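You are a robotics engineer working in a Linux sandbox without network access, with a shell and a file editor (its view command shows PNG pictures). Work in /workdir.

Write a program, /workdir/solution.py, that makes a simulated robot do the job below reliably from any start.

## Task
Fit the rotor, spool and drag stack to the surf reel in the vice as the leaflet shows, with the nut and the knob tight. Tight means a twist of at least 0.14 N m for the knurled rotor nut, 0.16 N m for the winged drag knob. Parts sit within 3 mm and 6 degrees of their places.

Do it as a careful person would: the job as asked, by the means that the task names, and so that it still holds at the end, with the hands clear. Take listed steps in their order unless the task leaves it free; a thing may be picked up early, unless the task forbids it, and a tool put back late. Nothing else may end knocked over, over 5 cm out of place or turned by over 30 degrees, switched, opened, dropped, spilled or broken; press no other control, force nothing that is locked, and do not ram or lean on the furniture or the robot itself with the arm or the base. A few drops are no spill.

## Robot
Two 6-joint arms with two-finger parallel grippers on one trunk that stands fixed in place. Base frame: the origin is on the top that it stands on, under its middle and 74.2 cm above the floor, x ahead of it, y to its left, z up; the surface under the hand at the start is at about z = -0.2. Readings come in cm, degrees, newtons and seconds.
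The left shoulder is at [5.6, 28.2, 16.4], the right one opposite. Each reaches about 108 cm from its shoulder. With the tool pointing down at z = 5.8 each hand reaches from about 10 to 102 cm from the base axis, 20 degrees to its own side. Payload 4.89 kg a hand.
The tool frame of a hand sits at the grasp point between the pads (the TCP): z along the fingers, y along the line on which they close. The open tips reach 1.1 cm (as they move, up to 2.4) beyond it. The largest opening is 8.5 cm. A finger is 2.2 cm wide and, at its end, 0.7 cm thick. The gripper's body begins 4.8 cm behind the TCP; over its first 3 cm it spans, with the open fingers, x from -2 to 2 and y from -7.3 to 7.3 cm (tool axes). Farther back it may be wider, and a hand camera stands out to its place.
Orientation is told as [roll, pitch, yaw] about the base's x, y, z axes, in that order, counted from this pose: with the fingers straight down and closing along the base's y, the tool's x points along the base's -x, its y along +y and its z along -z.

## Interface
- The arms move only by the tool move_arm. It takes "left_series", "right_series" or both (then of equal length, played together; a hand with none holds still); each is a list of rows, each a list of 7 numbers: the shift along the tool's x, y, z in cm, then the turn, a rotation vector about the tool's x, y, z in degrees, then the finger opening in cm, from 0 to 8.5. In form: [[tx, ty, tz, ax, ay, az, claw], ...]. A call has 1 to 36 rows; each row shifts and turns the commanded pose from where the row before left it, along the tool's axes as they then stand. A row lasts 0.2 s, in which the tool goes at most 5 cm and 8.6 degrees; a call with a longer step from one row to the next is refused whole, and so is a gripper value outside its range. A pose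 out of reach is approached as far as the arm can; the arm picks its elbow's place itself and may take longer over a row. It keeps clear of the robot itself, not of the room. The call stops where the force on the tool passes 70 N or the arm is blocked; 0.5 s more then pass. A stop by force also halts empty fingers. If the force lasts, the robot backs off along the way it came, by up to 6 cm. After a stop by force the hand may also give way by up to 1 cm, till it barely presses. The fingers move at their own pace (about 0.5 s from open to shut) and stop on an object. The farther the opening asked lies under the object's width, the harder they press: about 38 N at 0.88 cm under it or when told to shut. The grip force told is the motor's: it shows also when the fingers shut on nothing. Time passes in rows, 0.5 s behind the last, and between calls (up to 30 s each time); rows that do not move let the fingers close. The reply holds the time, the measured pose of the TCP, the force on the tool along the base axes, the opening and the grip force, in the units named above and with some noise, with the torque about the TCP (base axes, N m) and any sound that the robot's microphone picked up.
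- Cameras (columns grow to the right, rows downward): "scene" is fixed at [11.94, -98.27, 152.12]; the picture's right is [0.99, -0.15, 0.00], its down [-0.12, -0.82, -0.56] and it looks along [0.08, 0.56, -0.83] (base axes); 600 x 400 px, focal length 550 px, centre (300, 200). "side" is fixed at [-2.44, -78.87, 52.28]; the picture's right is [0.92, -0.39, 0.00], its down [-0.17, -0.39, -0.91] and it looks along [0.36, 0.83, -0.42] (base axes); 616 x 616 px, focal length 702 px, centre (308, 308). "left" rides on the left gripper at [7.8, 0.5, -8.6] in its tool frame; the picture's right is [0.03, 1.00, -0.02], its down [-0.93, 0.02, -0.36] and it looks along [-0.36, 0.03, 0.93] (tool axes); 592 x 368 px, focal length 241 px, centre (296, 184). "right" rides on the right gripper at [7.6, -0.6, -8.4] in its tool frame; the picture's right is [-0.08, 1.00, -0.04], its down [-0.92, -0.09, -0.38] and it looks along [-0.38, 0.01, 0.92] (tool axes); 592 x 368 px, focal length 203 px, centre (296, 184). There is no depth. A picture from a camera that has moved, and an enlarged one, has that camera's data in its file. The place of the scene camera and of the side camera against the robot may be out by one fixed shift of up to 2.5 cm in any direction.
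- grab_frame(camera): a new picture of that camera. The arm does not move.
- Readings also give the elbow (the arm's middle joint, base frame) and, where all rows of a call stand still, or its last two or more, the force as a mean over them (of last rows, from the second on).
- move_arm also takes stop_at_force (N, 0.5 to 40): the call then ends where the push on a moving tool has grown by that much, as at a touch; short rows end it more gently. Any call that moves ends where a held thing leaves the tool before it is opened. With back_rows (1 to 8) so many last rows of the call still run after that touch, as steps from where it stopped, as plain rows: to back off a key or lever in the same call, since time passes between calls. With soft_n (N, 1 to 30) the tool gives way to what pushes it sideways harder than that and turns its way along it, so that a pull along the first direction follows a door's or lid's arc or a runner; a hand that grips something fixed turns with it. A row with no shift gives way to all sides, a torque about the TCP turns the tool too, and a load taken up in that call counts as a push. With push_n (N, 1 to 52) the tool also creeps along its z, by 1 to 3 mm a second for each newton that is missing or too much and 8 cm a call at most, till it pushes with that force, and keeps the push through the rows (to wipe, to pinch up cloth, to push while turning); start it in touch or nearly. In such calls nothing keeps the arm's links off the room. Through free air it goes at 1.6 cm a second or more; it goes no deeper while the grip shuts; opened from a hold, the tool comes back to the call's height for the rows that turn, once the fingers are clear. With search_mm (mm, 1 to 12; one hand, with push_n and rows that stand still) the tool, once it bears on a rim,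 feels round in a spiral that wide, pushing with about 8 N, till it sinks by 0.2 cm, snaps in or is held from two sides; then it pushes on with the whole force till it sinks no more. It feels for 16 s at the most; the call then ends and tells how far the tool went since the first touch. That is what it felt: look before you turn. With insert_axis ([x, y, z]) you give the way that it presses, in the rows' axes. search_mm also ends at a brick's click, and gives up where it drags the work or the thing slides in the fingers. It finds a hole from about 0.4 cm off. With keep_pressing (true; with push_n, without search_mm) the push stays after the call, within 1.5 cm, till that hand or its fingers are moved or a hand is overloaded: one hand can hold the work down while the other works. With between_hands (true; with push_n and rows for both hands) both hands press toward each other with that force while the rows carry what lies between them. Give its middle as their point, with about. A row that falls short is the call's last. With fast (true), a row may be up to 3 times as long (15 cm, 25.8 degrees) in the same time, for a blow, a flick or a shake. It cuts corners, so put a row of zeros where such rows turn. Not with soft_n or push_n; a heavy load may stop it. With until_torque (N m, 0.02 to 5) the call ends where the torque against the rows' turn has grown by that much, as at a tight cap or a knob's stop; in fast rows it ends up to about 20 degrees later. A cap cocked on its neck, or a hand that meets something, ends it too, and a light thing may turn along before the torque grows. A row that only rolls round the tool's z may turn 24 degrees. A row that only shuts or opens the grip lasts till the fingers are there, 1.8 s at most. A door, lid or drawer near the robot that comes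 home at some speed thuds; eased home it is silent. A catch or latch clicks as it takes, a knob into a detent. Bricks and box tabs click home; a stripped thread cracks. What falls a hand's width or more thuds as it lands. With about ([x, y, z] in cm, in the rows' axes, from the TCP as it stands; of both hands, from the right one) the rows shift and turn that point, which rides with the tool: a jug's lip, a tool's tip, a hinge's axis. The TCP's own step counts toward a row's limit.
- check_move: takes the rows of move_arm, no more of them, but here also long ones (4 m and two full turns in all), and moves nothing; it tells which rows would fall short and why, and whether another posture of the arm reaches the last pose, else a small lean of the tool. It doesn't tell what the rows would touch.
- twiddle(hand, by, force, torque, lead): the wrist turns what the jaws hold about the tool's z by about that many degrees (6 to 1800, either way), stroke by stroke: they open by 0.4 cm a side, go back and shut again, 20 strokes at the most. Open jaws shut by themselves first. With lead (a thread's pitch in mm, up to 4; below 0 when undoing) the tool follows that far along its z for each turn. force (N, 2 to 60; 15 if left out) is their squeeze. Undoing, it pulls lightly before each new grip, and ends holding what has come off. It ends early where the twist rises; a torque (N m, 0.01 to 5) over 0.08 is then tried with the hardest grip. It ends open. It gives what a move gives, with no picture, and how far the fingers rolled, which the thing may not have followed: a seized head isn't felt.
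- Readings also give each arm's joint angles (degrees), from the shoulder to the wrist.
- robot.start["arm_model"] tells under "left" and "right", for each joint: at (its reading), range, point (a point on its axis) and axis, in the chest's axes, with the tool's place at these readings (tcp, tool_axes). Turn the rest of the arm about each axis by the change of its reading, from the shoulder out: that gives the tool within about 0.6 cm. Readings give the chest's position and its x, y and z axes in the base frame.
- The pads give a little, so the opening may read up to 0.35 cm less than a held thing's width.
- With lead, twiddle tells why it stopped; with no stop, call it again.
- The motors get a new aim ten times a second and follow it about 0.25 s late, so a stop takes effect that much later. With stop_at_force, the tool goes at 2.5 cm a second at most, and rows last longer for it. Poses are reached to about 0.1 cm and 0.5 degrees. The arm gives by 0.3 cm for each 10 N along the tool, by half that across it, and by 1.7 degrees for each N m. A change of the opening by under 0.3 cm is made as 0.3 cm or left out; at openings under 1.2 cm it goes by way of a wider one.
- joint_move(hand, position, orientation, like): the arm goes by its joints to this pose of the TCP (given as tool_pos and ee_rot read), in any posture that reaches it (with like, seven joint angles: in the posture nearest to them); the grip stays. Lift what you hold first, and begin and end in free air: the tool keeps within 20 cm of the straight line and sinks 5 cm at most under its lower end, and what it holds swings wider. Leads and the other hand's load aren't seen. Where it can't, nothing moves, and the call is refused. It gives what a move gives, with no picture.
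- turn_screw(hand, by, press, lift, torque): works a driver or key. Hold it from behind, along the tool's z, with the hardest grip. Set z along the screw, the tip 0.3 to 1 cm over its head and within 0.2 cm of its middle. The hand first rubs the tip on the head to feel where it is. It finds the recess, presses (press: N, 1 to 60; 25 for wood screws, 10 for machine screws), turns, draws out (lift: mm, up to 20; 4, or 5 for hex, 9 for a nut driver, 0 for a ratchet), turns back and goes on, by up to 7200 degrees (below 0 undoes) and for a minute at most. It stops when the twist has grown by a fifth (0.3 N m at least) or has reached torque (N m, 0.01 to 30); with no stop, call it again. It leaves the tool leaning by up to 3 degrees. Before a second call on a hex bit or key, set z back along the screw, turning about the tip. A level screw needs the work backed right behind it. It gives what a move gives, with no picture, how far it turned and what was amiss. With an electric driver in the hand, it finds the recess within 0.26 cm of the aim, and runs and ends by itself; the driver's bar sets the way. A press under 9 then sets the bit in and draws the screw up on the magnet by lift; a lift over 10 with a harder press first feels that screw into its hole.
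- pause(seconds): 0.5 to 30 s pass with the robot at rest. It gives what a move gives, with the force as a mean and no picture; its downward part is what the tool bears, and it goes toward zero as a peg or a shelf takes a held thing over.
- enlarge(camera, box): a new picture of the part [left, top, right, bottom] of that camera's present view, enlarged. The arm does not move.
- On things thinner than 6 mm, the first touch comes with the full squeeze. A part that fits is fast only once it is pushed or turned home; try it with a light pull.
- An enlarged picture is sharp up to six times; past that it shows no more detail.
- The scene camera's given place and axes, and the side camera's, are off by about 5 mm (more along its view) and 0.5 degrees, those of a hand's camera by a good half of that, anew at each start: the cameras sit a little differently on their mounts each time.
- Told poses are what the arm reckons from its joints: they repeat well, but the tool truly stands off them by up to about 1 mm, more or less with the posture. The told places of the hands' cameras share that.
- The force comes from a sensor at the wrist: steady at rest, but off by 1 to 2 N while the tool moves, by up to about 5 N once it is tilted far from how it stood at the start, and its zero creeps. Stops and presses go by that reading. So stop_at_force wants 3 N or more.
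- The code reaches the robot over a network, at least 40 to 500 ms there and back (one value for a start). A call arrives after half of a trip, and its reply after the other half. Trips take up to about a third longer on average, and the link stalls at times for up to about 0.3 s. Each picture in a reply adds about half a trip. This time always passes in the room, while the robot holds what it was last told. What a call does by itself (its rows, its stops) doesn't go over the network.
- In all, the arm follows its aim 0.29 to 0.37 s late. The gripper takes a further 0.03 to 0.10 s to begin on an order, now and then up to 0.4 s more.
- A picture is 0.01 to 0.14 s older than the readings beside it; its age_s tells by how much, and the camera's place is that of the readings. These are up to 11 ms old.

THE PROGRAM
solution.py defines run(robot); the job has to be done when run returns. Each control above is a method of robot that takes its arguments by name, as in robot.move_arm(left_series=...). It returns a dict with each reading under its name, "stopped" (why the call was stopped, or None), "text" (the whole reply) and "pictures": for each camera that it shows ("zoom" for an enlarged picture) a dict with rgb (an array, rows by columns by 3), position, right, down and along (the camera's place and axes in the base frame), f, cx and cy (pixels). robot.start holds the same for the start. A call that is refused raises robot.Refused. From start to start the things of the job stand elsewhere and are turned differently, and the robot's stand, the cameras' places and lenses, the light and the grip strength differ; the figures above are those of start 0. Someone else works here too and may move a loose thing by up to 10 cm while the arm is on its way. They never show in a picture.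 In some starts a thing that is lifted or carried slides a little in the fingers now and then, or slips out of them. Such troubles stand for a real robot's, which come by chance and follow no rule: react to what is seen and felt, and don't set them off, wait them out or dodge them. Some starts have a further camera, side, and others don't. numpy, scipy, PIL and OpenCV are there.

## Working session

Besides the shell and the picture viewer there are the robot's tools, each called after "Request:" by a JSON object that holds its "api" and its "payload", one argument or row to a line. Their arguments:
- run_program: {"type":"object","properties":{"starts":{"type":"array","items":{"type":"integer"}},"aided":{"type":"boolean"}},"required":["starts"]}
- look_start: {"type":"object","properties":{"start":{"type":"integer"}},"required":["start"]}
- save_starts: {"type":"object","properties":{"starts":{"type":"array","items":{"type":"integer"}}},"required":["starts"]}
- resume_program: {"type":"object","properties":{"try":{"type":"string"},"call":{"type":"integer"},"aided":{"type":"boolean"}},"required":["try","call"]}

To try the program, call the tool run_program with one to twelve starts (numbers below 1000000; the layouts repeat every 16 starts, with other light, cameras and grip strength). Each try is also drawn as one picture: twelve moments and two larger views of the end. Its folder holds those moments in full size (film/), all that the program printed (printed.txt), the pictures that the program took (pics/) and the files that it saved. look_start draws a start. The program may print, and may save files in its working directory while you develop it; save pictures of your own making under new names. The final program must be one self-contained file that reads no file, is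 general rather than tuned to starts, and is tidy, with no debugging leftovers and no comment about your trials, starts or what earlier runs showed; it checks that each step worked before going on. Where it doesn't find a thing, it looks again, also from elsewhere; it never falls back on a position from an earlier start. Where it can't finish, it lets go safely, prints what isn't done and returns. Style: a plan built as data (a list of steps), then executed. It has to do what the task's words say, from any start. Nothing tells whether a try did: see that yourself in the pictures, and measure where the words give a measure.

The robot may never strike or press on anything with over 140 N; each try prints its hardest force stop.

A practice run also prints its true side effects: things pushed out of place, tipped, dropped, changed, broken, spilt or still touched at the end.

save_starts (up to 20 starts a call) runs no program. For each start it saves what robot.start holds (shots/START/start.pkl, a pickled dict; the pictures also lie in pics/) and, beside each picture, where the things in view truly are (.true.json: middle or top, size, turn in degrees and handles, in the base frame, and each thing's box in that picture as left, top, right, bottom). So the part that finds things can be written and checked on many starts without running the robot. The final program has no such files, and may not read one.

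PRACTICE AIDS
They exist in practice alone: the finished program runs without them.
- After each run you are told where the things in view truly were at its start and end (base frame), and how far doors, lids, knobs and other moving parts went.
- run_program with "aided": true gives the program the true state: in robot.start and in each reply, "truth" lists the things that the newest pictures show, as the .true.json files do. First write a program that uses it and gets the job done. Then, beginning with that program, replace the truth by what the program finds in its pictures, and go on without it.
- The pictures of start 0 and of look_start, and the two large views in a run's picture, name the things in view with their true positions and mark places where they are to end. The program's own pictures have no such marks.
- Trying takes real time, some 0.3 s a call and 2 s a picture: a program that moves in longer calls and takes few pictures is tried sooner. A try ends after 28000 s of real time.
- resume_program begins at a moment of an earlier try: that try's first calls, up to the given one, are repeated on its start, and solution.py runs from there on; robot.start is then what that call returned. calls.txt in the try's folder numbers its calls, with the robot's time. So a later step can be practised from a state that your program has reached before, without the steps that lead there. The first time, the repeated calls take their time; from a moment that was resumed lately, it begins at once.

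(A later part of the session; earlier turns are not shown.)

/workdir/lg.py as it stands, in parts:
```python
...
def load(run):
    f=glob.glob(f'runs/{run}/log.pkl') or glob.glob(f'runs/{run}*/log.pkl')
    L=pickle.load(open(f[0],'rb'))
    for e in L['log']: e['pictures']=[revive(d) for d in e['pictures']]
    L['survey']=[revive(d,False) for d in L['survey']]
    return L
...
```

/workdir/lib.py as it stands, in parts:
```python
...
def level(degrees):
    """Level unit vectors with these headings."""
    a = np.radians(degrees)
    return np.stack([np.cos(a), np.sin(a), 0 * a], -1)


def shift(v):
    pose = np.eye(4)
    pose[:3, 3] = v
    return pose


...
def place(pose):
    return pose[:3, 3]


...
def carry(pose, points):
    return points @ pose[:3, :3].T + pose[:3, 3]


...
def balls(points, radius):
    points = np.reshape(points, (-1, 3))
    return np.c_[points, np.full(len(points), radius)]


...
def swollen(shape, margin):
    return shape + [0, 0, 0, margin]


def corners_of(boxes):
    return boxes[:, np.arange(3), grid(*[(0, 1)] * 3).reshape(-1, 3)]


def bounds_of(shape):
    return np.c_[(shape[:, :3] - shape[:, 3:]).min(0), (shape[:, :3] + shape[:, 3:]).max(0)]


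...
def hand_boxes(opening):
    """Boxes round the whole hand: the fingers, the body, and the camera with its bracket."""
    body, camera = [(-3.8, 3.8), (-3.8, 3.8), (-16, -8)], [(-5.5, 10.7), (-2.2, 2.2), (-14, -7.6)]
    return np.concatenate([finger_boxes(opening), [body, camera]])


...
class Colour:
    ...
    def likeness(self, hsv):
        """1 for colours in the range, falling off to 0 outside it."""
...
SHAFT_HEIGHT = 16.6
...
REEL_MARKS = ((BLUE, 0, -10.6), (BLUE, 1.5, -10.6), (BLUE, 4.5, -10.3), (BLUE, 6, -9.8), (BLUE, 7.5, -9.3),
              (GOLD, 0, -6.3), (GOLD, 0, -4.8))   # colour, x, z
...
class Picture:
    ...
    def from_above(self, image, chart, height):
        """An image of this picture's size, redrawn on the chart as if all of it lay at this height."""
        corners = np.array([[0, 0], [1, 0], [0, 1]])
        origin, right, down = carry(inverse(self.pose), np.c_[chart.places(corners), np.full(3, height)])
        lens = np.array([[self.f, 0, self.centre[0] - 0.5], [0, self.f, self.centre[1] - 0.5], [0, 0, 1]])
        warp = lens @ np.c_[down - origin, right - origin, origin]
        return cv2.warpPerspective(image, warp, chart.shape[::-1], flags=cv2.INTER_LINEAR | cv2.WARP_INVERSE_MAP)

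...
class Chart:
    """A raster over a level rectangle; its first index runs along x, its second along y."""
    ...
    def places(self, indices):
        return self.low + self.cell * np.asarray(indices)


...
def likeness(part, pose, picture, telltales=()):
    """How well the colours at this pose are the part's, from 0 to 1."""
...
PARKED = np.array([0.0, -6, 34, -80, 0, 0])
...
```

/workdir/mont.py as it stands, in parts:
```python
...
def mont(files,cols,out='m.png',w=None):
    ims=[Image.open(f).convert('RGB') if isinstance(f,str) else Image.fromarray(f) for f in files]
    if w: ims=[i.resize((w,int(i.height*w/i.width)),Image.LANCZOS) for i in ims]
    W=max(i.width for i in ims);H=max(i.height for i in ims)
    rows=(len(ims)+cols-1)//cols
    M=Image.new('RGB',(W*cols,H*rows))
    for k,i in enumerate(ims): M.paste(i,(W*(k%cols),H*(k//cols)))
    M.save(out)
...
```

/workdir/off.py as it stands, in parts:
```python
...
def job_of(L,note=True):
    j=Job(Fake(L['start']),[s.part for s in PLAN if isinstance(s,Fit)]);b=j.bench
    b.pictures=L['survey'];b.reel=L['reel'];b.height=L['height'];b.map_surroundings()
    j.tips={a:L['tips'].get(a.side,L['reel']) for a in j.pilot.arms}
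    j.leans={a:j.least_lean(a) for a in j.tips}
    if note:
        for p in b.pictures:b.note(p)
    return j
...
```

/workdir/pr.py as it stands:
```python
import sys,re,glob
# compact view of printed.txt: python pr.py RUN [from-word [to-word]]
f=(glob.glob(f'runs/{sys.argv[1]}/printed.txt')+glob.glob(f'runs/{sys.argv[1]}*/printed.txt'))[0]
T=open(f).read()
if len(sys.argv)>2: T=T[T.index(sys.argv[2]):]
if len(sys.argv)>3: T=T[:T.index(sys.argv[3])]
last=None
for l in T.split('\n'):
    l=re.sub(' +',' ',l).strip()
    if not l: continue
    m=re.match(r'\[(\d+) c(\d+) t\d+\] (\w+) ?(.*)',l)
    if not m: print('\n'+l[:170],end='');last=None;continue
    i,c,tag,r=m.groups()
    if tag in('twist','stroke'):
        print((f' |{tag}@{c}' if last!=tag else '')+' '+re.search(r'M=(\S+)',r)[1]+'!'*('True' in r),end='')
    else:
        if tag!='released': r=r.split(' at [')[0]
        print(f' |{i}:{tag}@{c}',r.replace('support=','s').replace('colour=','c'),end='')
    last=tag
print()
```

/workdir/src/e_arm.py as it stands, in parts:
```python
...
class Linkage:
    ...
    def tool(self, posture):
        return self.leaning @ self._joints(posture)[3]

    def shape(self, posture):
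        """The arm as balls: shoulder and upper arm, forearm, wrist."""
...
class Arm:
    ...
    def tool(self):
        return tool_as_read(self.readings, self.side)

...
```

View /workdir/runs/063_start6010/film.png

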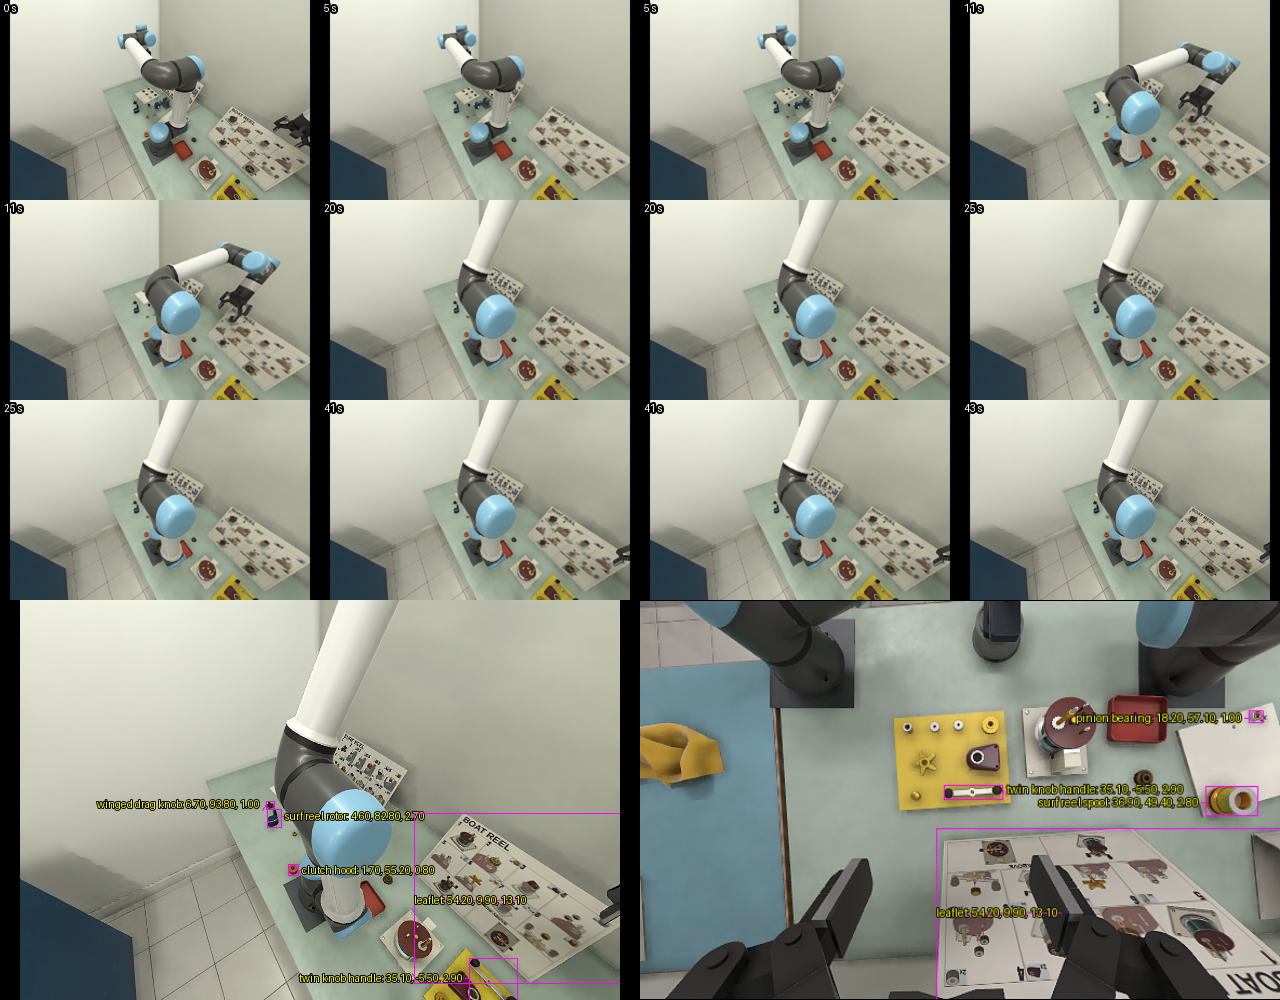

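```bash
cd /workdir && cat src/d_bench.py; cat off.py; cat t65.py
```

```text
# ---------------------------------------------------------------- the workplace

BOARD = 0.8          # the thickness of a parts board, and the height of the posts on it
LEAFLET_SLOPE = 1.9
LEAFLET_HEIGHT = 27.0
LOW_THINGS = 3.0     # the height of boards, posts and trays
WORK_RADIUS = 54.0   # what lies farther from the reel belongs to another job, and may be as tall as the reel
CAMERA_POLE = np.concatenate([drum(5.8, 0, 8), block((-5, 7), (-2.6, 2.6), (8, 10.6), ball=0.6), balls((-8, 0, 12), 4.5),
                              rod((0, 0, 12), (-14.5, 0, 78), 2.5), rod((-14.5, 0, 78), (-14.5, 0, 110), 2.5)])
ROBOTS_FRONT = 16.5
BACK_OF_POLE = np.array([-17.0, 0, 78])


class Bench:
    """What the pictures from above have shown of the workplace, and what has been done there since."""

    def __init__(self, parts, stand):
        self.pole, self.robots_back = moved(stand, CAMERA_POLE), carry(stand, BACK_OF_POLE)[:2]
        self.loose = list(parts)
        self.fitted = []
        self.pictures = []
        self.sightings = {part: np.empty((0, 3)) for part in parts}
        self.reel = None
        self.height = 0.0
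        self.chart = Chart((-20, -90), (125, 150), 0.5)
        self.bare = np.zeros(self.chart.shape, bool)
        self.walls = np.array([[-1, 0, -self.robots_back[0] - 5]])   # till more is known: right behind, and askew
        self.backdrop = balls([], 0)

    def find_reel(self):
        """Looks for where the pictures agree on the colours of the reel's body, stem and pinion. Tells whether they do."""
        chart = Chart((5, -50), (70, 95), 0.25)
        shares = []
        for colour, _, z in REEL_MARKS:
            seen = sum(p.from_above(np.dstack([colour.likeness(p.hsv) * p.unhidden, p.unhidden]), chart, SHAFT_HEIGHT + z)
                       for p in self.pictures)
            shares.append(np.sqrt(cv2.GaussianBlur(seen[..., 0] / np.maximum(seen[..., 1], 1), (0, 0), 1.2)))
        yaws = np.arange(-180, 180, 4)
        scores = np.array([np.mean([ndimage.shift(share, -level(yaw)[:2] * x / chart.cell, order=0)
                                    for share, (_, x, _) in zip(shares, REEL_MARKS)], axis=0) for yaw in yaws])
        if scores.max() < 0.7:
            return False
        best = np.unravel_index(scores.argmax(), scores.shape)
        self.reel = shift([*chart.places(best[1:]), SHAFT_HEIGHT]) @ turn(Z * yaws[best[0]])
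        return True

    def across(self):
        """The robot's axis that points most nearly from the bench's front to its back."""
        return X if self.reel is None else level(90 * round(heading(self.reel[:3, 0]) / 90))

    def fix_reel(self, tip):
        """Takes the measured tip of the shaft, and finds the reel's exact heading by the edges of the vice."""
        self.reel = best_turn(VICE, shift(tip), heading(self.reel[:3, 0]) + np.arange(-12, 12, 0.25), self.pictures)
        self.height = tip[2] - SHAFT_HEIGHT

    def map_surroundings(self):
        """Finds the bare bench. Walls may stand at its sides and back, and leaflets rise behind the last of it."""
        layers = np.array([p.from_above(np.dstack([cv2.GaussianBlur(p.colours, (0, 0), 1.2), p.unhidden]),
                                        self.chart, self.height) for p in self.pictures])
        hidden = np.repeat(layers[..., 3:] < 0.99, 3, axis=-1)
        mosaic = np.ma.median(np.ma.array(layers[..., :3], mask=hidden), axis=0).filled(0)
        patches = ndimage.label(ndimage.binary_opening(is_bare(mosaic), np.ones((6, 6))))[0]
        self.bare = (patches > 0) & (np.bincount(patches.ravel())[patches] > 300)
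        if not self.bare.any():
            raise Trouble("the bench is not to be seen")
        cells = self.chart.places(grid(*map(np.arange, self.chart.shape)))
        before_the_arms = self.bare & (cells[..., 0] > ROBOTS_FRONT)
        self.find_walls(cells[before_the_arms], mosaic[before_the_arms])

        ahead, aside = ((cells[self.bare] - place(self.reel)[:2]) @ self.reel[:2, :2]).T
        lanes = np.arange(aside.min(), aside.max(), 0.5)
        last = ndimage.grey_closing(ndimage.maximum(ahead, np.digitize(aside, lanes), np.arange(len(lanes)) + 1), 56)
        foot = np.c_[np.maximum(last + 0.5, 18), lanes, np.full(len(lanes), -SHAFT_HEIGHT)][::4]
        rises = np.arange(0, LEAFLET_HEIGHT + 1, 1.5)
        leaflets = moved(self.reel, balls([foot + [rise / LEAFLET_SLOPE, 0, rise] for rise in rises], 0.8))

        covered = cells[::5, ::5][~self.bare[::5, ::5]]
        covered = covered[self.within_walls(covered, 3) & (covered[:, 0] > ROBOTS_FRONT)]
        ahead, aside = ((covered - place(self.reel)[:2]) @ self.reel[:2, :2]).T
        foreign = covered[(np.abs(aside) > WORK_RADIUS) & (np.abs(ahead) < 10)]
        piles = [np.c_[foreign, np.full(len(foreign), self.height + rise)] for rise in np.arange(3, SHAFT_HEIGHT + 2, 3)]
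        self.backdrop = np.concatenate([leaflets, balls(piles, 2)])

    def find_walls(self, places, colours):
        """The bench ends where its pale surface does, or where that takes on the other tint of a wall."""
        tints = np.log(colours[:, 1] / colours[:, 0])
        alike = np.abs(tints - np.median(tints)) < 0.025
        outward = level(heading(self.reel[:3, 0]) + np.array([-90, 0, 90]))[:, :2]
        ends = []
        for distances in outward @ places.T:
            strips = (distances - distances.min()).astype(int)
            ends.append(distances.min() + np.flatnonzero(np.bincount(strips, alike - 0.6) > 2).max(initial=0) + 0.5)
        self.walls = np.c_[outward, np.maximum(ends, outward @ self.robots_back)]

    def within_walls(self, places, margin=0.0):
        return np.all(places[:, :2] @ self.walls[:, :2].T < self.walls[:, 2] - margin, axis=1)

    def covered(self, spot, radius):
        """The share of the bench round this spot on which something lay at the survey."""
        cells = self.chart.places(grid(*map(np.arange, self.chart.shape)))
        return 1 - self.bare[norm(cells - spot[:2]) < radius + 0.5].mean()

    def open_spots(self):
        """Spots on the bare bench, each with its distance from the nearest thing that lay there at the survey."""
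        room = ndimage.distance_transform_edt(self.bare)[::6, ::6] * self.chart.cell
        places = self.chart.places(6 * np.argwhere(room > 3))
        return [(np.r_[spot, self.height], distance) for spot, distance in zip(places, room[room > 3])]

    def add_sightings(self, part, seen):
        seen = seen[self.within_walls(seen) & (norm(seen[:, :2] - place(self.reel)[:2]) < WORK_RADIUS)]
        self.sightings[part] = np.concatenate([self.sightings[part], seen])

    def note(self, picture):
        """Adds the parts that a picture from above seems to show."""
        picture.mask(np.concatenate([moved(self.reel, REEL_SHAPE), *self.fitted]), place(self.reel) - Z * 12)
        for part in set(self.loose):
            self.add_sightings(part, sightings(part, picture, self.height + BOARD))

    def expect(self, part, spot):
        self.add_sightings(part, np.array([[*spot[:2], 0.8]]))

    def forget(self, spot, radius, parts=None):
        for part in parts or self.sightings:
            self.sightings[part] = self.sightings[part][norm(self.sightings[part][:, :2] - spot[:2]) > radius]

    def leads(self, part, least):
        """The spots at which the part was sighted with at least this merit, the best first."""
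        seen, leads = self.sightings[part][np.argsort(-self.sightings[part][:, 2])], []
        while len(seen):
            same = norm(seen[:, :2] - seen[0, :2]) < 1.5
            merit = np.r_[seen[same, 2], 0, 0][:3] @ [0.6, 0.25, 0.15]
            leads.append((merit, np.r_[seen[0, :2], self.height + BOARD]))
            seen = seen[~same]
        return [spot for merit, spot in sorted(leads, key=lambda lead: -lead[0]) if merit >= least]

    def all_sighted(self):
        return all(len(self.leads(part, 0.5)) >= self.loose.count(part) for part in self.loose)

    def ground_under(self, part, pose):
        """The height of the bench or board on which the part lies, or on which its post stands."""
        lowest = pose[2, 3] - part.footing * np.sin(np.radians(tilt_of(pose)))
        return lowest - BOARD * (lowest > self.height + 1.6 * BOARD)

    def mount(self, part, pose):
        self.loose.remove(part)
        self.fitted.append(moved(pose, part.body))

    def obstacles(self, without=None):
        """All that stands on the bench, but for the part or the shaft at the given spot."""
        if self.reel is None:
            return self.backdrop
        things = [(place(self.reel), rod(-Z * 7.6, -Z * 0.3, 0.5))]
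        for part in set(self.loose):
            top = part.height + BOARD * (part.height < BOARD)
            things += [(spot, drum(part.radius, -BOARD, top)) for spot in self.leads(part, 0.3)[:self.loose.count(part)]]
        shapes = [moved(shift(spot), shape) for spot, shape in things if without is None or norm((spot - without)[:2]) > 2]
        return np.concatenate([self.backdrop, moved(self.reel, REEL_SHAPE), *self.fitted, *shapes])


from lg import *
np.set_printoptions(suppress=True,linewidth=170,precision=2)
class Fake:
    class Refused(Exception): pass
    def __init__(s,start): s.start=start
def job_of(L,note=True):
    j=Job(Fake(L['start']),[s.part for s in PLAN if isinstance(s,Fit)]);b=j.bench
    b.pictures=L['survey'];b.reel=L['reel'];b.height=L['height'];b.map_surroundings()
    j.tips={a:L['tips'].get(a.side,L['reel']) for a in j.pilot.arms}
    j.leans={a:j.least_lean(a) for a in j.tips}
    if note:
        for p in b.pictures:b.note(p)
    return j
def put(arm,tool):
    arm.readings[arm.side+'_tool_pos']=place(tool);arm.readings[arm.side+'_ee_rot']=Rotation.from_matrix((tool@hand_down([0,0,0]))[:3,:3]).as_euler('xyz',degrees=True)
def silhouette(im,p,shape,col=(255,0,0)):
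    m=np.zeros(im.shape[:2],np.uint8);d=carry(inverse(p.pose),shape[:,:3])[:,2];ok=d>shape[:,3]+2
    for u,r in zip(p.project(shape[ok,:3]),p.f*shape[ok,3]/d[ok]):
        if np.abs(u).max()<1e4: cv2.circle(m,u.astype(int).tolist(),int(r),1,-1)
    cv2.drawContours(im,cv2.findContours(m,cv2.RETR_EXTERNAL,cv2.CHAIN_APPROX_NONE)[0],-1,col,1);return im
def wire(im,p,boxes,pose,col=(0,255,0)):
    for b in boxes:
        c=p.project(carry(pose,grid(*b)))
        for ax in range(3):
            for u,v in np.moveaxis(c,ax,2).reshape(-1,2,2):
                if max(np.abs(u).max(),np.abs(v).max())<1e4: cv2.line(im,u.astype(int).tolist(),v.astype(int).tolist(),col,1,cv2.LINE_AA)
    return im
def bright(p): return np.ascontiguousarray((255*np.clip(p.colours/230,0,1)**.7).astype(np.uint8))
# regression of survey/gauge/lean logic on logs
from off import *
seen=set()
for f in sorted(sum([glob.glob(f'runs/{r}*/log.pkl') for r in sys.argv[1:]],[])):
    L=load(f[5:-8])
    if L['reel'] is None: continue
    key=tuple((place(L['reel'])[:2]/2).round())
    if key in seen: continue
    seen.add(key);j=job_of(L,False);b=j.bench;tip=place(b.reel).copy();out=[]
    for arm in j.pilot.arms:
        v=[]
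        for yaw,tilt,d in GAUGE_VIEWS:
            view=hand_down(Z*0,heading(tip-arm.linkage.shoulder)+yaw)@turn(Y*tilt)@shift(-Z*d)
            v.append(next((l for l in LEANS if j.pilot.can_stand(arm,t:=shift(tip)@j.outward(arm,l)@view) and arm.sees_past_itself(t,tip-Z*5)),'-'))
        out+=[arm.side[0],j.leans[arm],':',*v]
    n=np.sum(cdist(j.overlooks(),[place(p.pose)[:2] for p in b.pictures[:16]]).min(1)>22)
    b.pictures=b.pictures[:8];ok=b.find_reel()
    print(f[5:-8],tip[:2].round(),ok,norm(place(b.reel)-tip).round(1),n,*out)
```

```bash
cd /workdir && cat x_trace.py; ls runs/063_start6010/pics; python pr.py 063_start6010 2>&1 | cut -c1-200 | head -20; ls shots | tr '\n' ' ' | cut -c1-1500
```

```text
# ---- development tracing
import pickle, time, traceback
LOG = []; np.set_printoptions(suppress=True, linewidth=200)
def _trace(self, tag, part, pose, pictures, **values):
    rd = self.pilot.arm.readings
    truth = [t for t in rd.get("truth", []) if part is not None and t["name"] == part.name] if pictures else []
    if pose is not None and truth:
        truth = [min(truth, key=lambda t: norm(place(pose) - t["centre"]))]
    if tag in ("twist", "stroke"):
        values["true"] = [(t["yaw"], t["foot_top_z"][0]) for t in rd.get("truth", []) if ("nut" in t["name"] or "knob" in t["name"]) and t["centre"][2] > 10]
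    if tag == "gripped": values["g"] = rd[self.pilot.arm.side + "_grasp_force"]
    f = lambda v: np.round(v, 2) if isinstance(v, (float, np.ndarray, np.floating)) else v
    print(f"  [{len(LOG)} c{CALLS[0]} t{rd['clock']:.0f}] {tag}", *(f"{k}={f(v)}" for k, v in values.items() if k[0] != "_"),
          *([f"at {place(pose).round(2)} tilt {tilt_of(pose):.1f} yaw {heading(pose[:3, 0]):.1f}"] if pose is not None and pictures and tag != "grasp" else []),
          *([f"TRUE {t['centre'][:2]} {t['foot_top_z'][0]} tilt {t['tilt']} yaw {t['yaw']}" for t in truth] if tag != "grasp" else []), flush=True)
    LOG.append(dict(tag=tag, part=part and part.name, pose=pose, values=values, truth=truth, pictures=[_pack(p) for p in pictures]))
def _pack(p):
    return {k: getattr(p, k) for k in ("tool", "opening", "rgb", "size", "f", "centre", "told")} | {"corr": p.camera.correction, "mask": np.packbits(p.unhidden)}
Job.trace = _trace
CALLS = [0]; MOVES = []; SEEN = []
_call = Arm.call
def _counted(self, control, **arguments):
    CALLS[0] += 1
    reply = _call(self, control, **arguments)
    for line in reply["text"].split("\n"):
        if any(w in line for w in ("sound", "heard", "thud", "out of reach", "search")): print("     NOTE", CALLS[0], line[:170])
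    MOVES.append((CALLS[0], self.side, control, {k: v for k, v in arguments.items() if "series" not in k}, self.tool, reply["text"]))
    for t in reply.get("truth", []): SEEN.append((CALLS[0], t)) if control in ("enlarge", "grab_frame") or reply.get("stopped") else 0
    if reply.get("stopped") and not any(k in arguments for k in ("stop_at_force", "until_torque")): print("     STOP", CALLS[0], reply["stopped"][:70], place(self.tool))
    return reply
Arm.call = _counted
_init = Job.__init__
JOBS = []
def _new(self, *a):
    _init(self, *a); JOBS.append(self)
Job.__init__ = _new
_run = run
def run(robot):
    t = time.time()
    try:
        _run(robot)
    except Exception:
        traceback.print_exc(file=__import__("sys").stdout)
    finally:
        j = JOBS[0]
        pickle.dump(dict(log=LOG, moves=MOVES, seen=SEEN, reel=j.bench.reel, height=j.bench.height, tips={a.side: v for a, v in j.tips.items()}, walls=j.bench.walls,
                         survey=[_pack(p) for p in j.bench.pictures], start=robot.start), open("log.pkl", "wb"))
        print(f"real {time.time() - t:.0f} s, cpu {time.process_time():.0f} s" + "\n" * 1 + " " * 4000)
000_left.json
000_left.png
000_right.json
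000_right.png
000_scene.json
000_scene.png
000_side.json
000_side.png
005_left.json
005_left.png
006_zoom.json
006_zoom.png
008_left.json
008_left.png
009_zoom.json
009_zoom.png
014_right.json
014_right.png
015_zoom.json
015_zoom.png
017_right.json
017_right.png
018_zoom.json
018_zoom.png

Done: survey the bench.
Could not measure the reel: the right arm has no clear way.
Not done: measure the reel; take stock of the parts; fit the pinion bearing; fit the roller clutch; fit the clutch hood; fit the surf reel rotor; go on; fit the knurled r
real 42 s, cpu 13 s
0 1 10 1001 11 110 12 13 14 15 16 17 176 18 19 2 20 21 22 23 24 25 26 27 28 29 3 30 3001 31 4 4005 4009 4011 4012 4021 4025 4027 4028 4037 4041 4043 4044 4053 4057 4073 4089 41 4105 4121 5 50 50005 54 57 6 6000 600001 600002 600003 600004 600005 600006 600007 600008 600010 600011 600012 600013 600014 600015 600017 600018 600019 600020 600021 600022 600023 600024 600026 600027 600028 600029 600030 600031 600033 600034 600035 600036 600037 600038 600039 600040 600042 600043 600044 600045 600046 600047 600049 600050 600051 600052 600053 600054 600055 600056 600058 600059 600060 600061 600062 600063 600065 600066 600067 600068 600069 600070 600071 600072 600074 600075 600076 600077 600078 600079 600088 600090 600092 6001 600104 600106 600108 600120 600122 600124 600138 6002 6003 6004 6006 6007 6008 6010 6012 6013 6014 6015 6016 6017 6018 6019 6020 6022 6023 6024 6026 6028 6029 6030 6031 6032 6033 6034 6035 6036 6038 6039 6040 6042 6044 6045 6046 6047 6048 6049 6050 6051 6052 6054 6055 6056 6058 6060 6061 6062 6063 6064 6065 6066 6067 6068 6070 6071 6072 6074 6076 6077 6080 6096 6112 6128 6144 6160 6176 6192 62 6208 6224 6240 6256 6272 6288 6304 6320 66 7 70 78 8 82 86 9 94 
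```

```bash
cd /workdir && grep -n "REEL_MARKS" -A6 src/b2_parts.py | head -40; grep -n "VICE" -B1 -A8 src/b2_parts.py | head -60; cat lg.py | head -40; cat t49.py
```

```text
301:REEL_MARKS = ((BLUE, 0, -10.6), (BLUE, 1.5, -10.6), (BLUE, 4.5, -10.3), (BLUE, 6, -9.8), (BLUE, 7.5, -9.3),
302-              (GOLD, 0, -6.3), (GOLD, 0, -4.8))   # colour, x, z
303-REEL_SHAPE = moved(shift(-Z * SHAFT_HEIGHT), np.concatenate([
304-    *(rod((-.5, 0, z), (1.4, 0, z), 1.9) for z in (3.4, 4.8, 6.2)), drum(2, 7, 9),                      # body
305-    rod((3, 0, 5.6), (9.5, 0, 7.9), .6), rod((9.5, 0, 7), (9.5, 0, 10.6), .8),                          # stem, foot
306-    rod((.9, -1.7, 5.4), (.9, 2.1, 5.4), .8), rod((.9, 2.4, 5.4), (.9, 3.7, 5.4), .55),                 # axle
307-    rod((.9, 3.8, 5.4), (-4.6, 4.8, 2.9), .35), rod((-4.6, 4.8, 2.9), (-4.6, 6, 2.9), .4),              # crank
299-                             ring(.3, -3.78, NEAR), barrel(.3, -3.6, -1.3), ring(.12, 0)))
300:VICE = Part("vice", 0, 0, tuple(rectangle(3.4, 4.5, [10.6, 0, .6 - SHAFT_HEIGHT], ALL)))
301-REEL_MARKS = ((BLUE, 0, -10.6), (BLUE, 1.5, -10.6), (BLUE, 4.5, -10.3), (BLUE, 6, -9.8), (BLUE, 7.5, -9.3),
302-              (GOLD, 0, -6.3), (GOLD, 0, -4.8))   # colour, x, z
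303-REEL_SHAPE = moved(shift(-Z * SHAFT_HEIGHT), np.concatenate([
304-    *(rod((-.5, 0, z), (1.4, 0, z), 1.9) for z in (3.4, 4.8, 6.2)), drum(2, 7, 9),                      # body
305-    rod((3, 0, 5.6), (9.5, 0, 7.9), .6), rod((9.5, 0, 7), (9.5, 0, 10.6), .8),                          # stem, foot
306-    rod((.9, -1.7, 5.4), (.9, 2.1, 5.4), .8), rod((.9, 2.4, 5.4), (.9, 3.7, 5.4), .55),                 # axle
307-    rod((.9, 3.8, 5.4), (-4.6, 4.8, 2.9), .35), rod((-4.6, 4.8, 2.9), (-4.6, 6, 2.9), .4),              # crank
308-    rod((-4.6, 7, 2.9), (-4.6, 7.5, 2.9), 1.25),                                                        # its knob
from lib import *
import lib,pickle,glob,sys
from mont import mont
PARTS={p.name:p for p in vars(lib).values() if isinstance(p,Part)}
def revive(d,mask=True):
    p=Picture.__new__(Picture);p.__dict__.update({k:v for k,v in d.items() if k not in('mask','corr')});p.camera=Camera(d['corr'])
    if mask: p.unhidden=np.unpackbits(d['mask'])[:p.size.prod()].reshape(p.rgb.shape[:2]).copy()
    return p
def load(run):
    f=glob.glob(f'runs/{run}/log.pkl') or glob.glob(f'runs/{run}*/log.pkl')
    L=pickle.load(open(f[0],'rb'))
    for e in L['log']: e['pictures']=[revive(d) for d in e['pictures']]
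    L['survey']=[revive(d,False) for d in L['survey']]
    return L
def draw(part,pose,p,col=(255,0,255),im=None,text=None):
    if im is None:
        im=p.rgb.copy()
        c,_=cv2.findContours(1-p.unhidden,cv2.RETR_LIST,cv2.CHAIN_APPROX_NONE);cv2.drawContours(im,c,-1,(0,255,255),1)
    if pose is not None:
      for u in p.project(carry(pose,outline(part,pose,p)[0])):
        if np.abs(u).max()<5000: cv2.circle(im,tuple(np.round((u-.5)*8).astype(int)),7,col,-1,cv2.LINE_AA,3)
    if text: cv2.putText(im,text,(4,16),0,.5,(255,255,0),1,cv2.LINE_AA)
    return im
def show(L,idx,cols=3,w=592):
    ims=[]
    for i in idx:
        e=L['log'][i]
        for p in e['pictures']: ims.append(draw(PARTS[e['part']],e['pose'],p,text=f"{i} {e['tag']}"))
    mont(ims,cols,w=w)
if __name__=='__main__':
    show(load(sys.argv[1]),[int(a) for a in sys.argv[4:]],int(sys.argv[2]),int(sys.argv[3]))
# stand per start: chest tilt, hands, and where the pressure plate / leaflet is
import pickle,glob,json,sys
import numpy as np
rows=[]
for d in glob.glob('shots/*'):
    n=int(d[6:]); 
    if len(sys.argv)>1 and n<int(sys.argv[1]): continue
    s=pickle.load(open(d+'/start.pkl','rb'))
    T={}
    for f in glob.glob(d+'/pics/*.true.json'):
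        j=json.load(open(f)); j=j if isinstance(j,list) else j.get('things',j)
        for t in j: T[t['name']]=t
    p=T.get('pressure plate',{}).get('centre'); l=T.get('leaflet',{})
    rows.append((n%16,n,round(float(np.degrees(np.arccos(min(1,s['chest axes'][2][2])))),1),np.round(s['left_tool_pos']).astype(int).tolist(),np.round(s['right_tool_pos']).astype(int).tolist(),p and np.round(p[:2]).astype(int).tolist(),l.get('yaw')))
last=None
for r in sorted(rows):
    key=(r[0],r[5])
    if key!=last: print('\n',*r,end=' ')
    else: print('|',r[1],end=' ')
    last=key
```

```bash
cd /workdir && cat > t66.py <<'E'
# find_reel scores on all logs
from off import *
def scores(pictures):
    chart = Chart((5, -50), (70, 95), 0.25)
    shares = []
    for colour, _, z in REEL_MARKS:
        seen = sum(p.from_above(np.dstack([colour.likeness(p.hsv) * p.unhidden, p.unhidden]), chart, SHAFT_HEIGHT + z) for p in pictures)
        shares.append(np.sqrt(cv2.GaussianBlur(seen[..., 0] / np.maximum(seen[..., 1], 1), (0, 0), 1.2)))
    yaws = np.arange(-180, 180, 4)
    S = np.array([[ndimage.shift(share, -level(yaw)[:2] * x / chart.cell, order=0) for share, (_, x, _) in zip(shares, REEL_MARKS)] for yaw in yaws])
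    sc=S.mean(1);best=np.unravel_index(sc.argmax(),sc.shape)
    return sc.max(),chart.places(best[1:]),yaws[best[0]],S[best[0],:,best[1],best[2]]
if __name__=='__main__':
  for f in sorted(sum([glob.glob(f'runs/{r}*/log.pkl') for r in sys.argv[1:]],[])):
    L=load(f[5:-8])
    print(f[5:-8],len(L['survey']),None if L['reel'] is None else place(L['reel']),*scores(L['survey'][:8]))
E
python t66.py 063 052
```

```text
052_start176 16 [22.75 49.   16.6 ] 0.981916 [22.5 49.5] 4 [1.   1.   1.   0.99 0.99 0.95 0.96]
052_start177 18 [31.45  0.02 15.98] 0.8869657 [31.75  0.  ] 8 [0.85 0.99 0.88 0.91 0.95 0.84 0.79]
052_start178 16 [26.55  4.28 16.4 ] 0.91420376 [26.75  4.25] 4 [0.83 0.97 0.93 0.93 0.95 0.91 0.88]
052_start179 16 [31.84 -1.23 15.73] 0.80033106 [32.25 -1.5 ] 4 [0.81 0.99 0.74 0.77 0.86 0.76 0.67]
052_start180 16 [29.72 -5.22 16.12] 0.8574804 [29.75 -5.  ] -4 [0.73 0.93 0.88 0.89 0.94 0.87 0.77]
052_start181 20 [27.83 25.31 15.61] 0.8258887 [28.25 25.  ] 0 [0.82 0.98 0.77 0.76 0.8  0.86 0.79]
052_start183 16 [29.72  0.98 16.51] 0.9253884 [30.    0.75] 8 [0.87 0.98 0.97 0.95 0.97 0.87 0.87]
052_start184 16 [28.95  0.94 16.04] 0.8978262 [29.25  1.  ] 12 [0.86 0.99 0.92 0.89 0.93 0.88 0.82]
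052_start186 16 [27.05  4.94 15.62] 0.8422709 [27.5  5. ] 4 [0.84 0.98 0.82 0.81 0.9  0.83 0.72]
052_start189 26 [36.89 32.46 16.16] 0.91698176 [37. 32.] -8 [0.9  1.   0.93 0.93 0.91 0.87 0.88]
052_start4025 18 [55.24 23.03 16.57] 0.8833969 [55. 23.] 80 [0.79 0.98 0.88 0.9  0.93 0.81 0.89]
052_start9 20 [55.3  22.87 16.53] 0.93488353 [55. 23.] 80 [0.94 1.   0.91 0.9  0.97 0.89 0.93]
063_start176 26 [22.77 49.26 16.51] 0.9820305 [22.5 49.5] 4 [1.   1.   0.99 0.98 0.99 0.96 0.96]
063_start6001 16 [31.46  0.   15.97] 0.8689383 [31.75  0.  ] 8 [0.82 0.99 0.88 0.88 0.93 0.84 0.74]
063_start6002 16 [26.55  4.23 16.04] 0.8725319 [26.75  4.25] 4 [0.84 0.96 0.85 0.83 0.89 0.92 0.82]
063_start6003 16 [31.78 -1.26 16.41] 0.9154407 [32.   -1.25] 0 [0.8  0.99 0.95 0.93 0.95 0.92 0.86]
063_start6004 16 [29.68 -5.22 15.79] 0.8239449 [30.   -5.25] -4 [0.69 0.91 0.82 0.82 0.9  0.85 0.76]
063_start6006 12 [28.98 -2.32 15.78] 0.8681711 [29.25 -2.5 ] 12 [0.9  1.   0.87 0.84 0.89 0.85 0.72]
063_start6007 12 [25.08 -4.4  16.19] 0.903821 [25.25 -4.25] 4 [0.8  0.98 0.92 0.9  0.94 0.93 0.87]
063_start6010 8 [22.5 73.  16.6] 0.75815135 [22.5 73. ] 16 [0.88 0.99 1.   1.   1.   0.43 0.  ]
063_start6208 20 [22.92 49.3  16.46] 0.97317505 [23. 49.] 4 [0.98 1.   0.99 0.99 0.97 0.93 0.95]
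063_start6272 20 [22.84 49.23 16.48] 0.979912 [22.75 49.  ] 8 [1.   1.   0.99 0.99 0.99 0.94 0.94]
```

```bash
cd /workdir && cat t53.py; python t53.py 063_start6010; python - <<'E'
from off import *
L=load('063_start6010');print(L['walls'])
mont([p.rgb for p in L['survey']],4,w=480)
import shutil;shutil.copy('m.png','m2.png')
E
python t53.py 063_start6010
```

```text
# draws the map of a run
from off import *
from PIL import Image
ims=[]
for r in sys.argv[1:]:
    L=load(r);j=job_of(L,False);b=j.bench
    print(place(b.reel),heading(b.reel[:3,0]),b.walls.ravel(),[place(p.pose)[:2].round() for p in b.pictures[::2]])
    layers = np.array([p.from_above(np.dstack([p.colours, p.unhidden]), b.chart, b.height) for p in b.pictures])
    im=np.ma.median(np.ma.array(layers[..., :3], mask=np.repeat(layers[..., 3:] < 0.99, 3, axis=-1)), axis=0).filled(0).clip(0,255).astype(np.uint8)
    im=cv2.resize(im,None,fx=2,fy=2)
    cv2.drawContours(im,cv2.findContours(cv2.resize(b.bare.astype(np.uint8),None,fx=2,fy=2),cv2.RETR_LIST,cv2.CHAIN_APPROX_NONE)[0],-1,(0,255,0),1)
    px=lambda p:tuple(((np.array(p[:2])-b.chart.low)*4)[::-1].astype(int).tolist())
    for s in b.backdrop: cv2.circle(im,px(s),0,(255,0,0),-1)
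    for w in b.walls: cv2.line(im,px(w[:2]*w[2]+200*np.array([-w[1],w[0]])),px(w[:2]*w[2]-200*np.array([-w[1],w[0]])),(255,255,0),1)
    ims.append(im[::-1,::-1])
Image.fromarray(np.hstack(ims)).save('m.png')
[22.5 73.  16.6] 16.0 [ 0.28 -0.96 52.36  0.96  0.28 69.47 -0.28  0.96 72.33] [array([36., 26.]), array([36.,  8.]), array([ 36., -26.]), array([36., -8.])]
[[ 0.28 -0.96 52.36]
 [ 0.96  0.28 69.47]
 [-0.28  0.96 72.33]]
[22.5 73.  16.6] 16.0 [ 0.28 -0.96 52.36  0.96  0.28 69.47 -0.28  0.96 72.33] [array([36., 26.]), array([36.,  8.]), array([ 36., -26.]), array([36., -8.])]
```

View /workdir/m2.png

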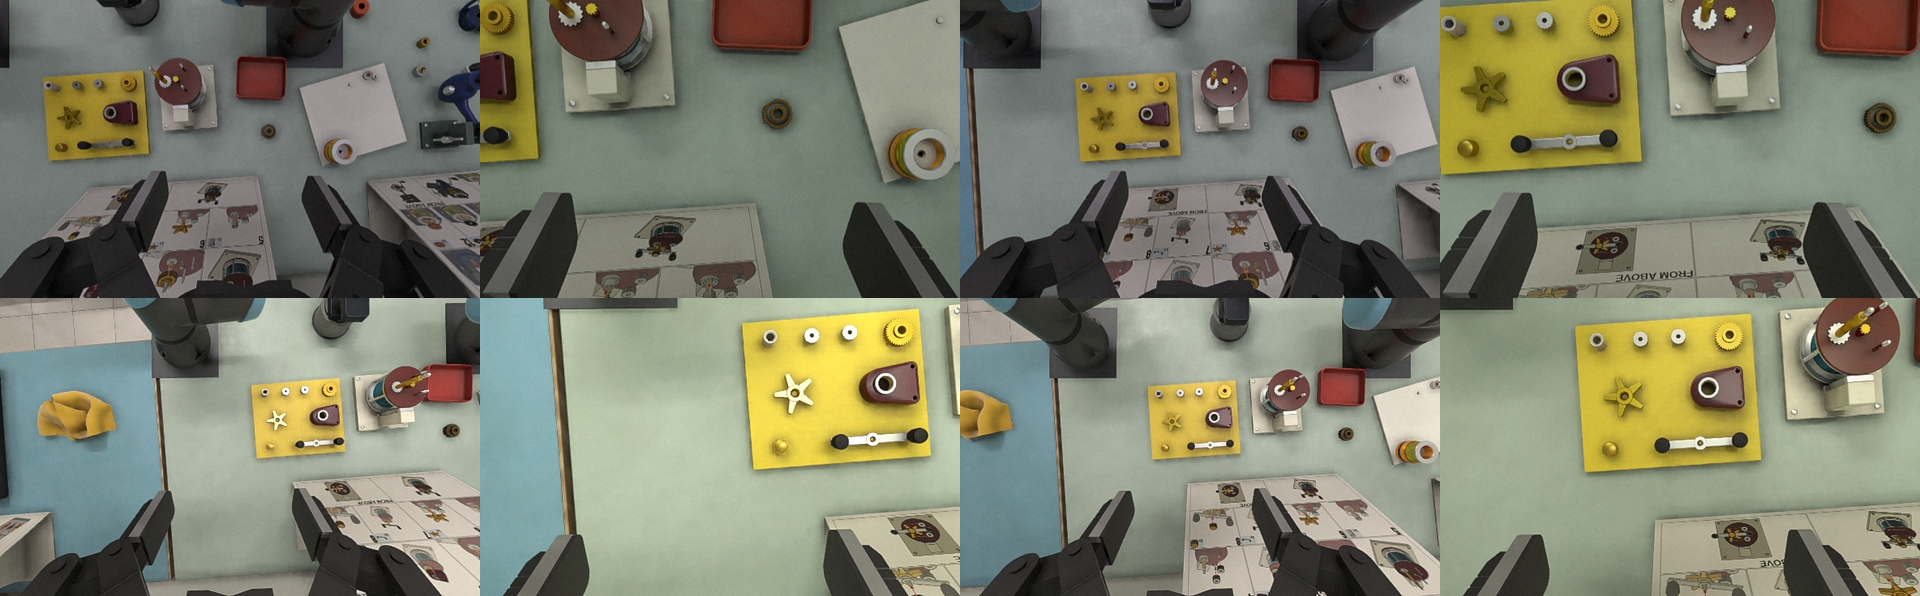

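View /workdir/m.png

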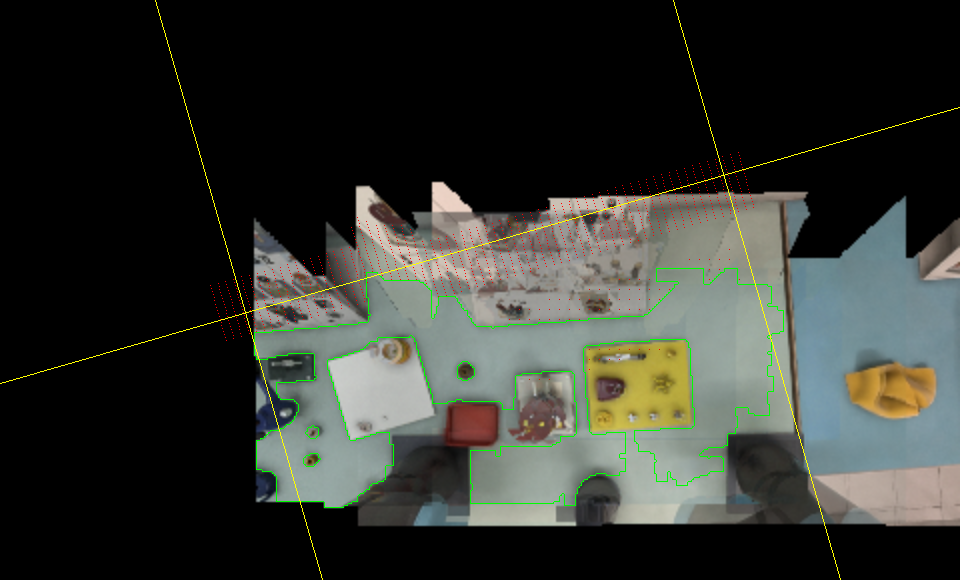

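```bash
cd /workdir && cat src/e_arm.py | sed -n 1,110p; python - <<'E'
from off import *
L=load('063_start6010');j=job_of(L,False)
for a in j.pilot.arms:
    u,f,w=a.linkage.shape(PARKED)
    hand=balls(carry(a.linkage.tool(PARKED),corners_of(hand_boxes(8.5))),0)
    for n,s in zip('ufwh',(u,swollen(f,1.2),w,hand)): print(a.side,n,bounds_of(s).ravel())
    print(bounds_of(a.linkage.foot).ravel())
E
grep -n "robots_back\|BACK_OF_POLE" src/*.py
```

```text
# ---------------------------------------------------------------- the arms

def lean_of_stand(start):
    return turn(rotvec_of(frame(*start["chest axes"], Z * 0)))


def tool_as_read(readings, side):
    pose = shift(readings[side + "_tool_pos"])
    pose[:3, :3] = Rotation.from_euler("xyz", readings[side + "_ee_rot"], degrees=True).as_matrix()
    return pose @ hand_down([0, 0, 0])


class Linkage:
    """An arm's kinematics in its elbow-up posture.

    A posture is (swing, shoulder, elbow, pitch of the wrist, side lean of the tool, roll of the tool).
    """

    def __init__(self, start, side):
        model = start["arm_model"][side]
        points = np.array(model["point"])
        self.shoulder = carry(tool_as_read(start, side) @ inverse(frame(*model["tool_axes"], model["tcp"])), points[0])
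        self.leaning = shift(self.shoulder) @ lean_of_stand(start) @ shift(-self.shoulder)
        self.righting = inverse(self.leaning)
        self.inward = -np.sign(self.shoulder[1])
        self.offset = abs((points[5] - points[0]) @ model["axis"][1])
        self.upper = norm(np.cross(points[3] - points[1], model["axis"][1]))
        self.fore = norm(points[4] - points[3])
        self.wrist = abs((points[6] - points[5]) @ model["axis"][5])
        self.hand = abs((model["tcp"] - points[5]) @ model["axis"][6])
        self.elbow_limit, self.roll_limit = model["range"][3][1], model["range"][6][1]

    def _axes(self, swing):
        return level(swing), level(swing + 90)

    def posture(self, tool, spare=2):
        """The posture for a tool pose, or None if the arm cannot take it with room to spare."""
        tool = self.righting @ tool
        centre = place(tool) - self.hand * tool[:3, 2] - self.shoulder
        if norm(centre[:2]) < self.offset + 1 + spare / 2:
            return None
        swing = heading(centre) - self.inward * np.degrees(np.arcsin(self.offset / norm(centre[:2])))
        ahead, left = self._axes(swing)
        link = unit(np.cross(tool[:3, 2], left))
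        out, up = (centre - self.wrist * link) @ np.c_[ahead, Z]
        cosine = (out ** 2 + up ** 2 - self.upper ** 2 - self.fore ** 2) / (2 * self.upper * self.fore)
        elbow = np.arccos(np.clip(cosine, -1, 1))
        if not 5 * spare < np.degrees(elbow) < self.elbow_limit - spare:
            return None
        shoulder = np.arctan2(out, up) - np.arctan2(self.fore * np.sin(elbow), self.upper + self.fore * np.cos(elbow))
        pitch = np.arctan2(-link[2], link @ ahead)
        roll = np.arctan2(tool[:3, 1] @ link, -tool[:3, 0] @ link)
        lean = np.arcsin(tool[:3, 2] @ left)
        if abs(np.degrees(roll)) > self.roll_limit - 2 * spare or abs(np.degrees(lean)) > 78 - 2 * spare:
            return None
        return np.r_[swing, np.degrees([shoulder, elbow, pitch, lean, roll])]

    def _joints(self, posture):
        """On an upright stand: elbow and wrist in the arm's plane, the step to the upper arm's plane, and the tool."""
        ahead, left = self._axes(posture[0])
        shoulder, fore = np.radians([posture[1], posture[1] + posture[2]])
        elbow = self.shoulder + self.upper * (np.sin(shoulder) * ahead + np.cos(shoulder) * Z)
        wrist = elbow + self.fore * (np.sin(fore) * ahead + np.cos(fore) * Z)
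        step = self.inward * self.offset * left
        tool = (shift(wrist + step) @ turn(Z * posture[0]) @ turn(Y * posture[3]) @ shift(X * self.wrist)
                @ turn(X * posture[4]) @ hand_down(-Z * self.hand, -posture[5]))
        return elbow, wrist, step, tool

    def tool(self, posture):
        return self.leaning @ self._joints(posture)[3]

    def shape(self, posture):
        """The arm as balls: shoulder and upper arm, forearm, wrist."""
        elbow, wrist, step, tool = self._joints(posture)
        centre, along = carry(tool, -Z * self.hand), tool[:3, 2]
        lid = 1.47 * step + 4.9 * level(np.arange(0, 360, 45)) @ [level(posture[0]), Z, Z]
        upper = [rod(self.shoulder, self.shoulder + 1.1 * step, 6.6), rod(self.shoulder + step, elbow + step, 5.8)]
        fore = [rod(elbow + 1.1 * step, elbow, 6.4), balls(elbow + lid, 1.5), rod(elbow, wrist, 4.8)]
        end = [rod(wrist - 0.1 * step, wrist + step, 4.6), rod(wrist + step, centre, 4.6),
               rod(centre - 2 * along, centre + 8 * along, 4.3)]
        return [moved(self.leaning, np.concatenate(group)) for group in (upper, fore, end)]

    @cached_property
    def foot(self):
        ground = self.shoulder * [1, 1, 0]
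        return np.concatenate([rod(ground + Z * 3, self.shoulder + Z, 7),
                               moved(shift(ground), block((-9.5, 9.5), (-9.5, 9.5), (-0.6, 0.6), ball=0.6))])


class Arm:
    """One arm with its gripper and camera. All moves are reckoned from the measured pose."""

    def __init__(self, robot, readings, side):
        self.robot, self.readings, self.side = robot, readings, side
        self.linkage = Linkage(robot.start, side)
        self.camera = Camera()
        self.claw = WIDE_OPEN
        self.load = None   # the part in the fingers and its pose in the tool's frame
        self.wary = 0      # for how many more moves it feels its way, after it has run into something
        self.lens = Picture(robot.start["pictures"][side], self.camera, self.tool, self.opening)

    @property
    def tool(self):
        return tool_as_read(self.readings, self.side)

    @property
    def posture(self):
        posture = self.linkage.posture(self.tool, spare=-1)
        if posture is None:
            raise Trouble(f"the {self.side} arm is in a posture from which no way is known")
left u [-4.29 12.55 20.66 48.6   9.81 64.48]
left f [-6.09 25.92 19.61 49.6  51.08 99.3 ]
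left w [ 15.32  33.83  24.    47.94  88.7  107.79]
left h [ 29.07  46.81  21.15  36.05  89.72 106.79]
[-3.55 15.45 32.5  51.5  -4.   24.41]
right u [ -4.26  12.58 -48.6  -20.66   9.82  64.49]
right f [ -6.06  25.94 -49.6  -19.6   51.09  99.29]
right w [ 15.34  33.85 -47.94 -24.    88.69 107.79]
right h [ 29.1   46.84 -36.05 -21.15  89.72 106.78]
[ -3.52  15.48 -51.5  -32.5   -4.    24.42]
src/d_bench.py:11:BACK_OF_POLE = np.array([-17.0, 0, 78])
src/d_bench.py:18:        self.pole, self.robots_back = moved(stand, CAMERA_POLE), carry(stand, BACK_OF_POLE)[:2]
src/d_bench.py:27:        self.walls = np.array([[-1, 0, -self.robots_back[0] - 5]])   # till more is known: right behind, and askew
src/d_bench.py:93:        self.walls = np.c_[outward, np.maximum(ends, outward @ self.robots_back)]
```

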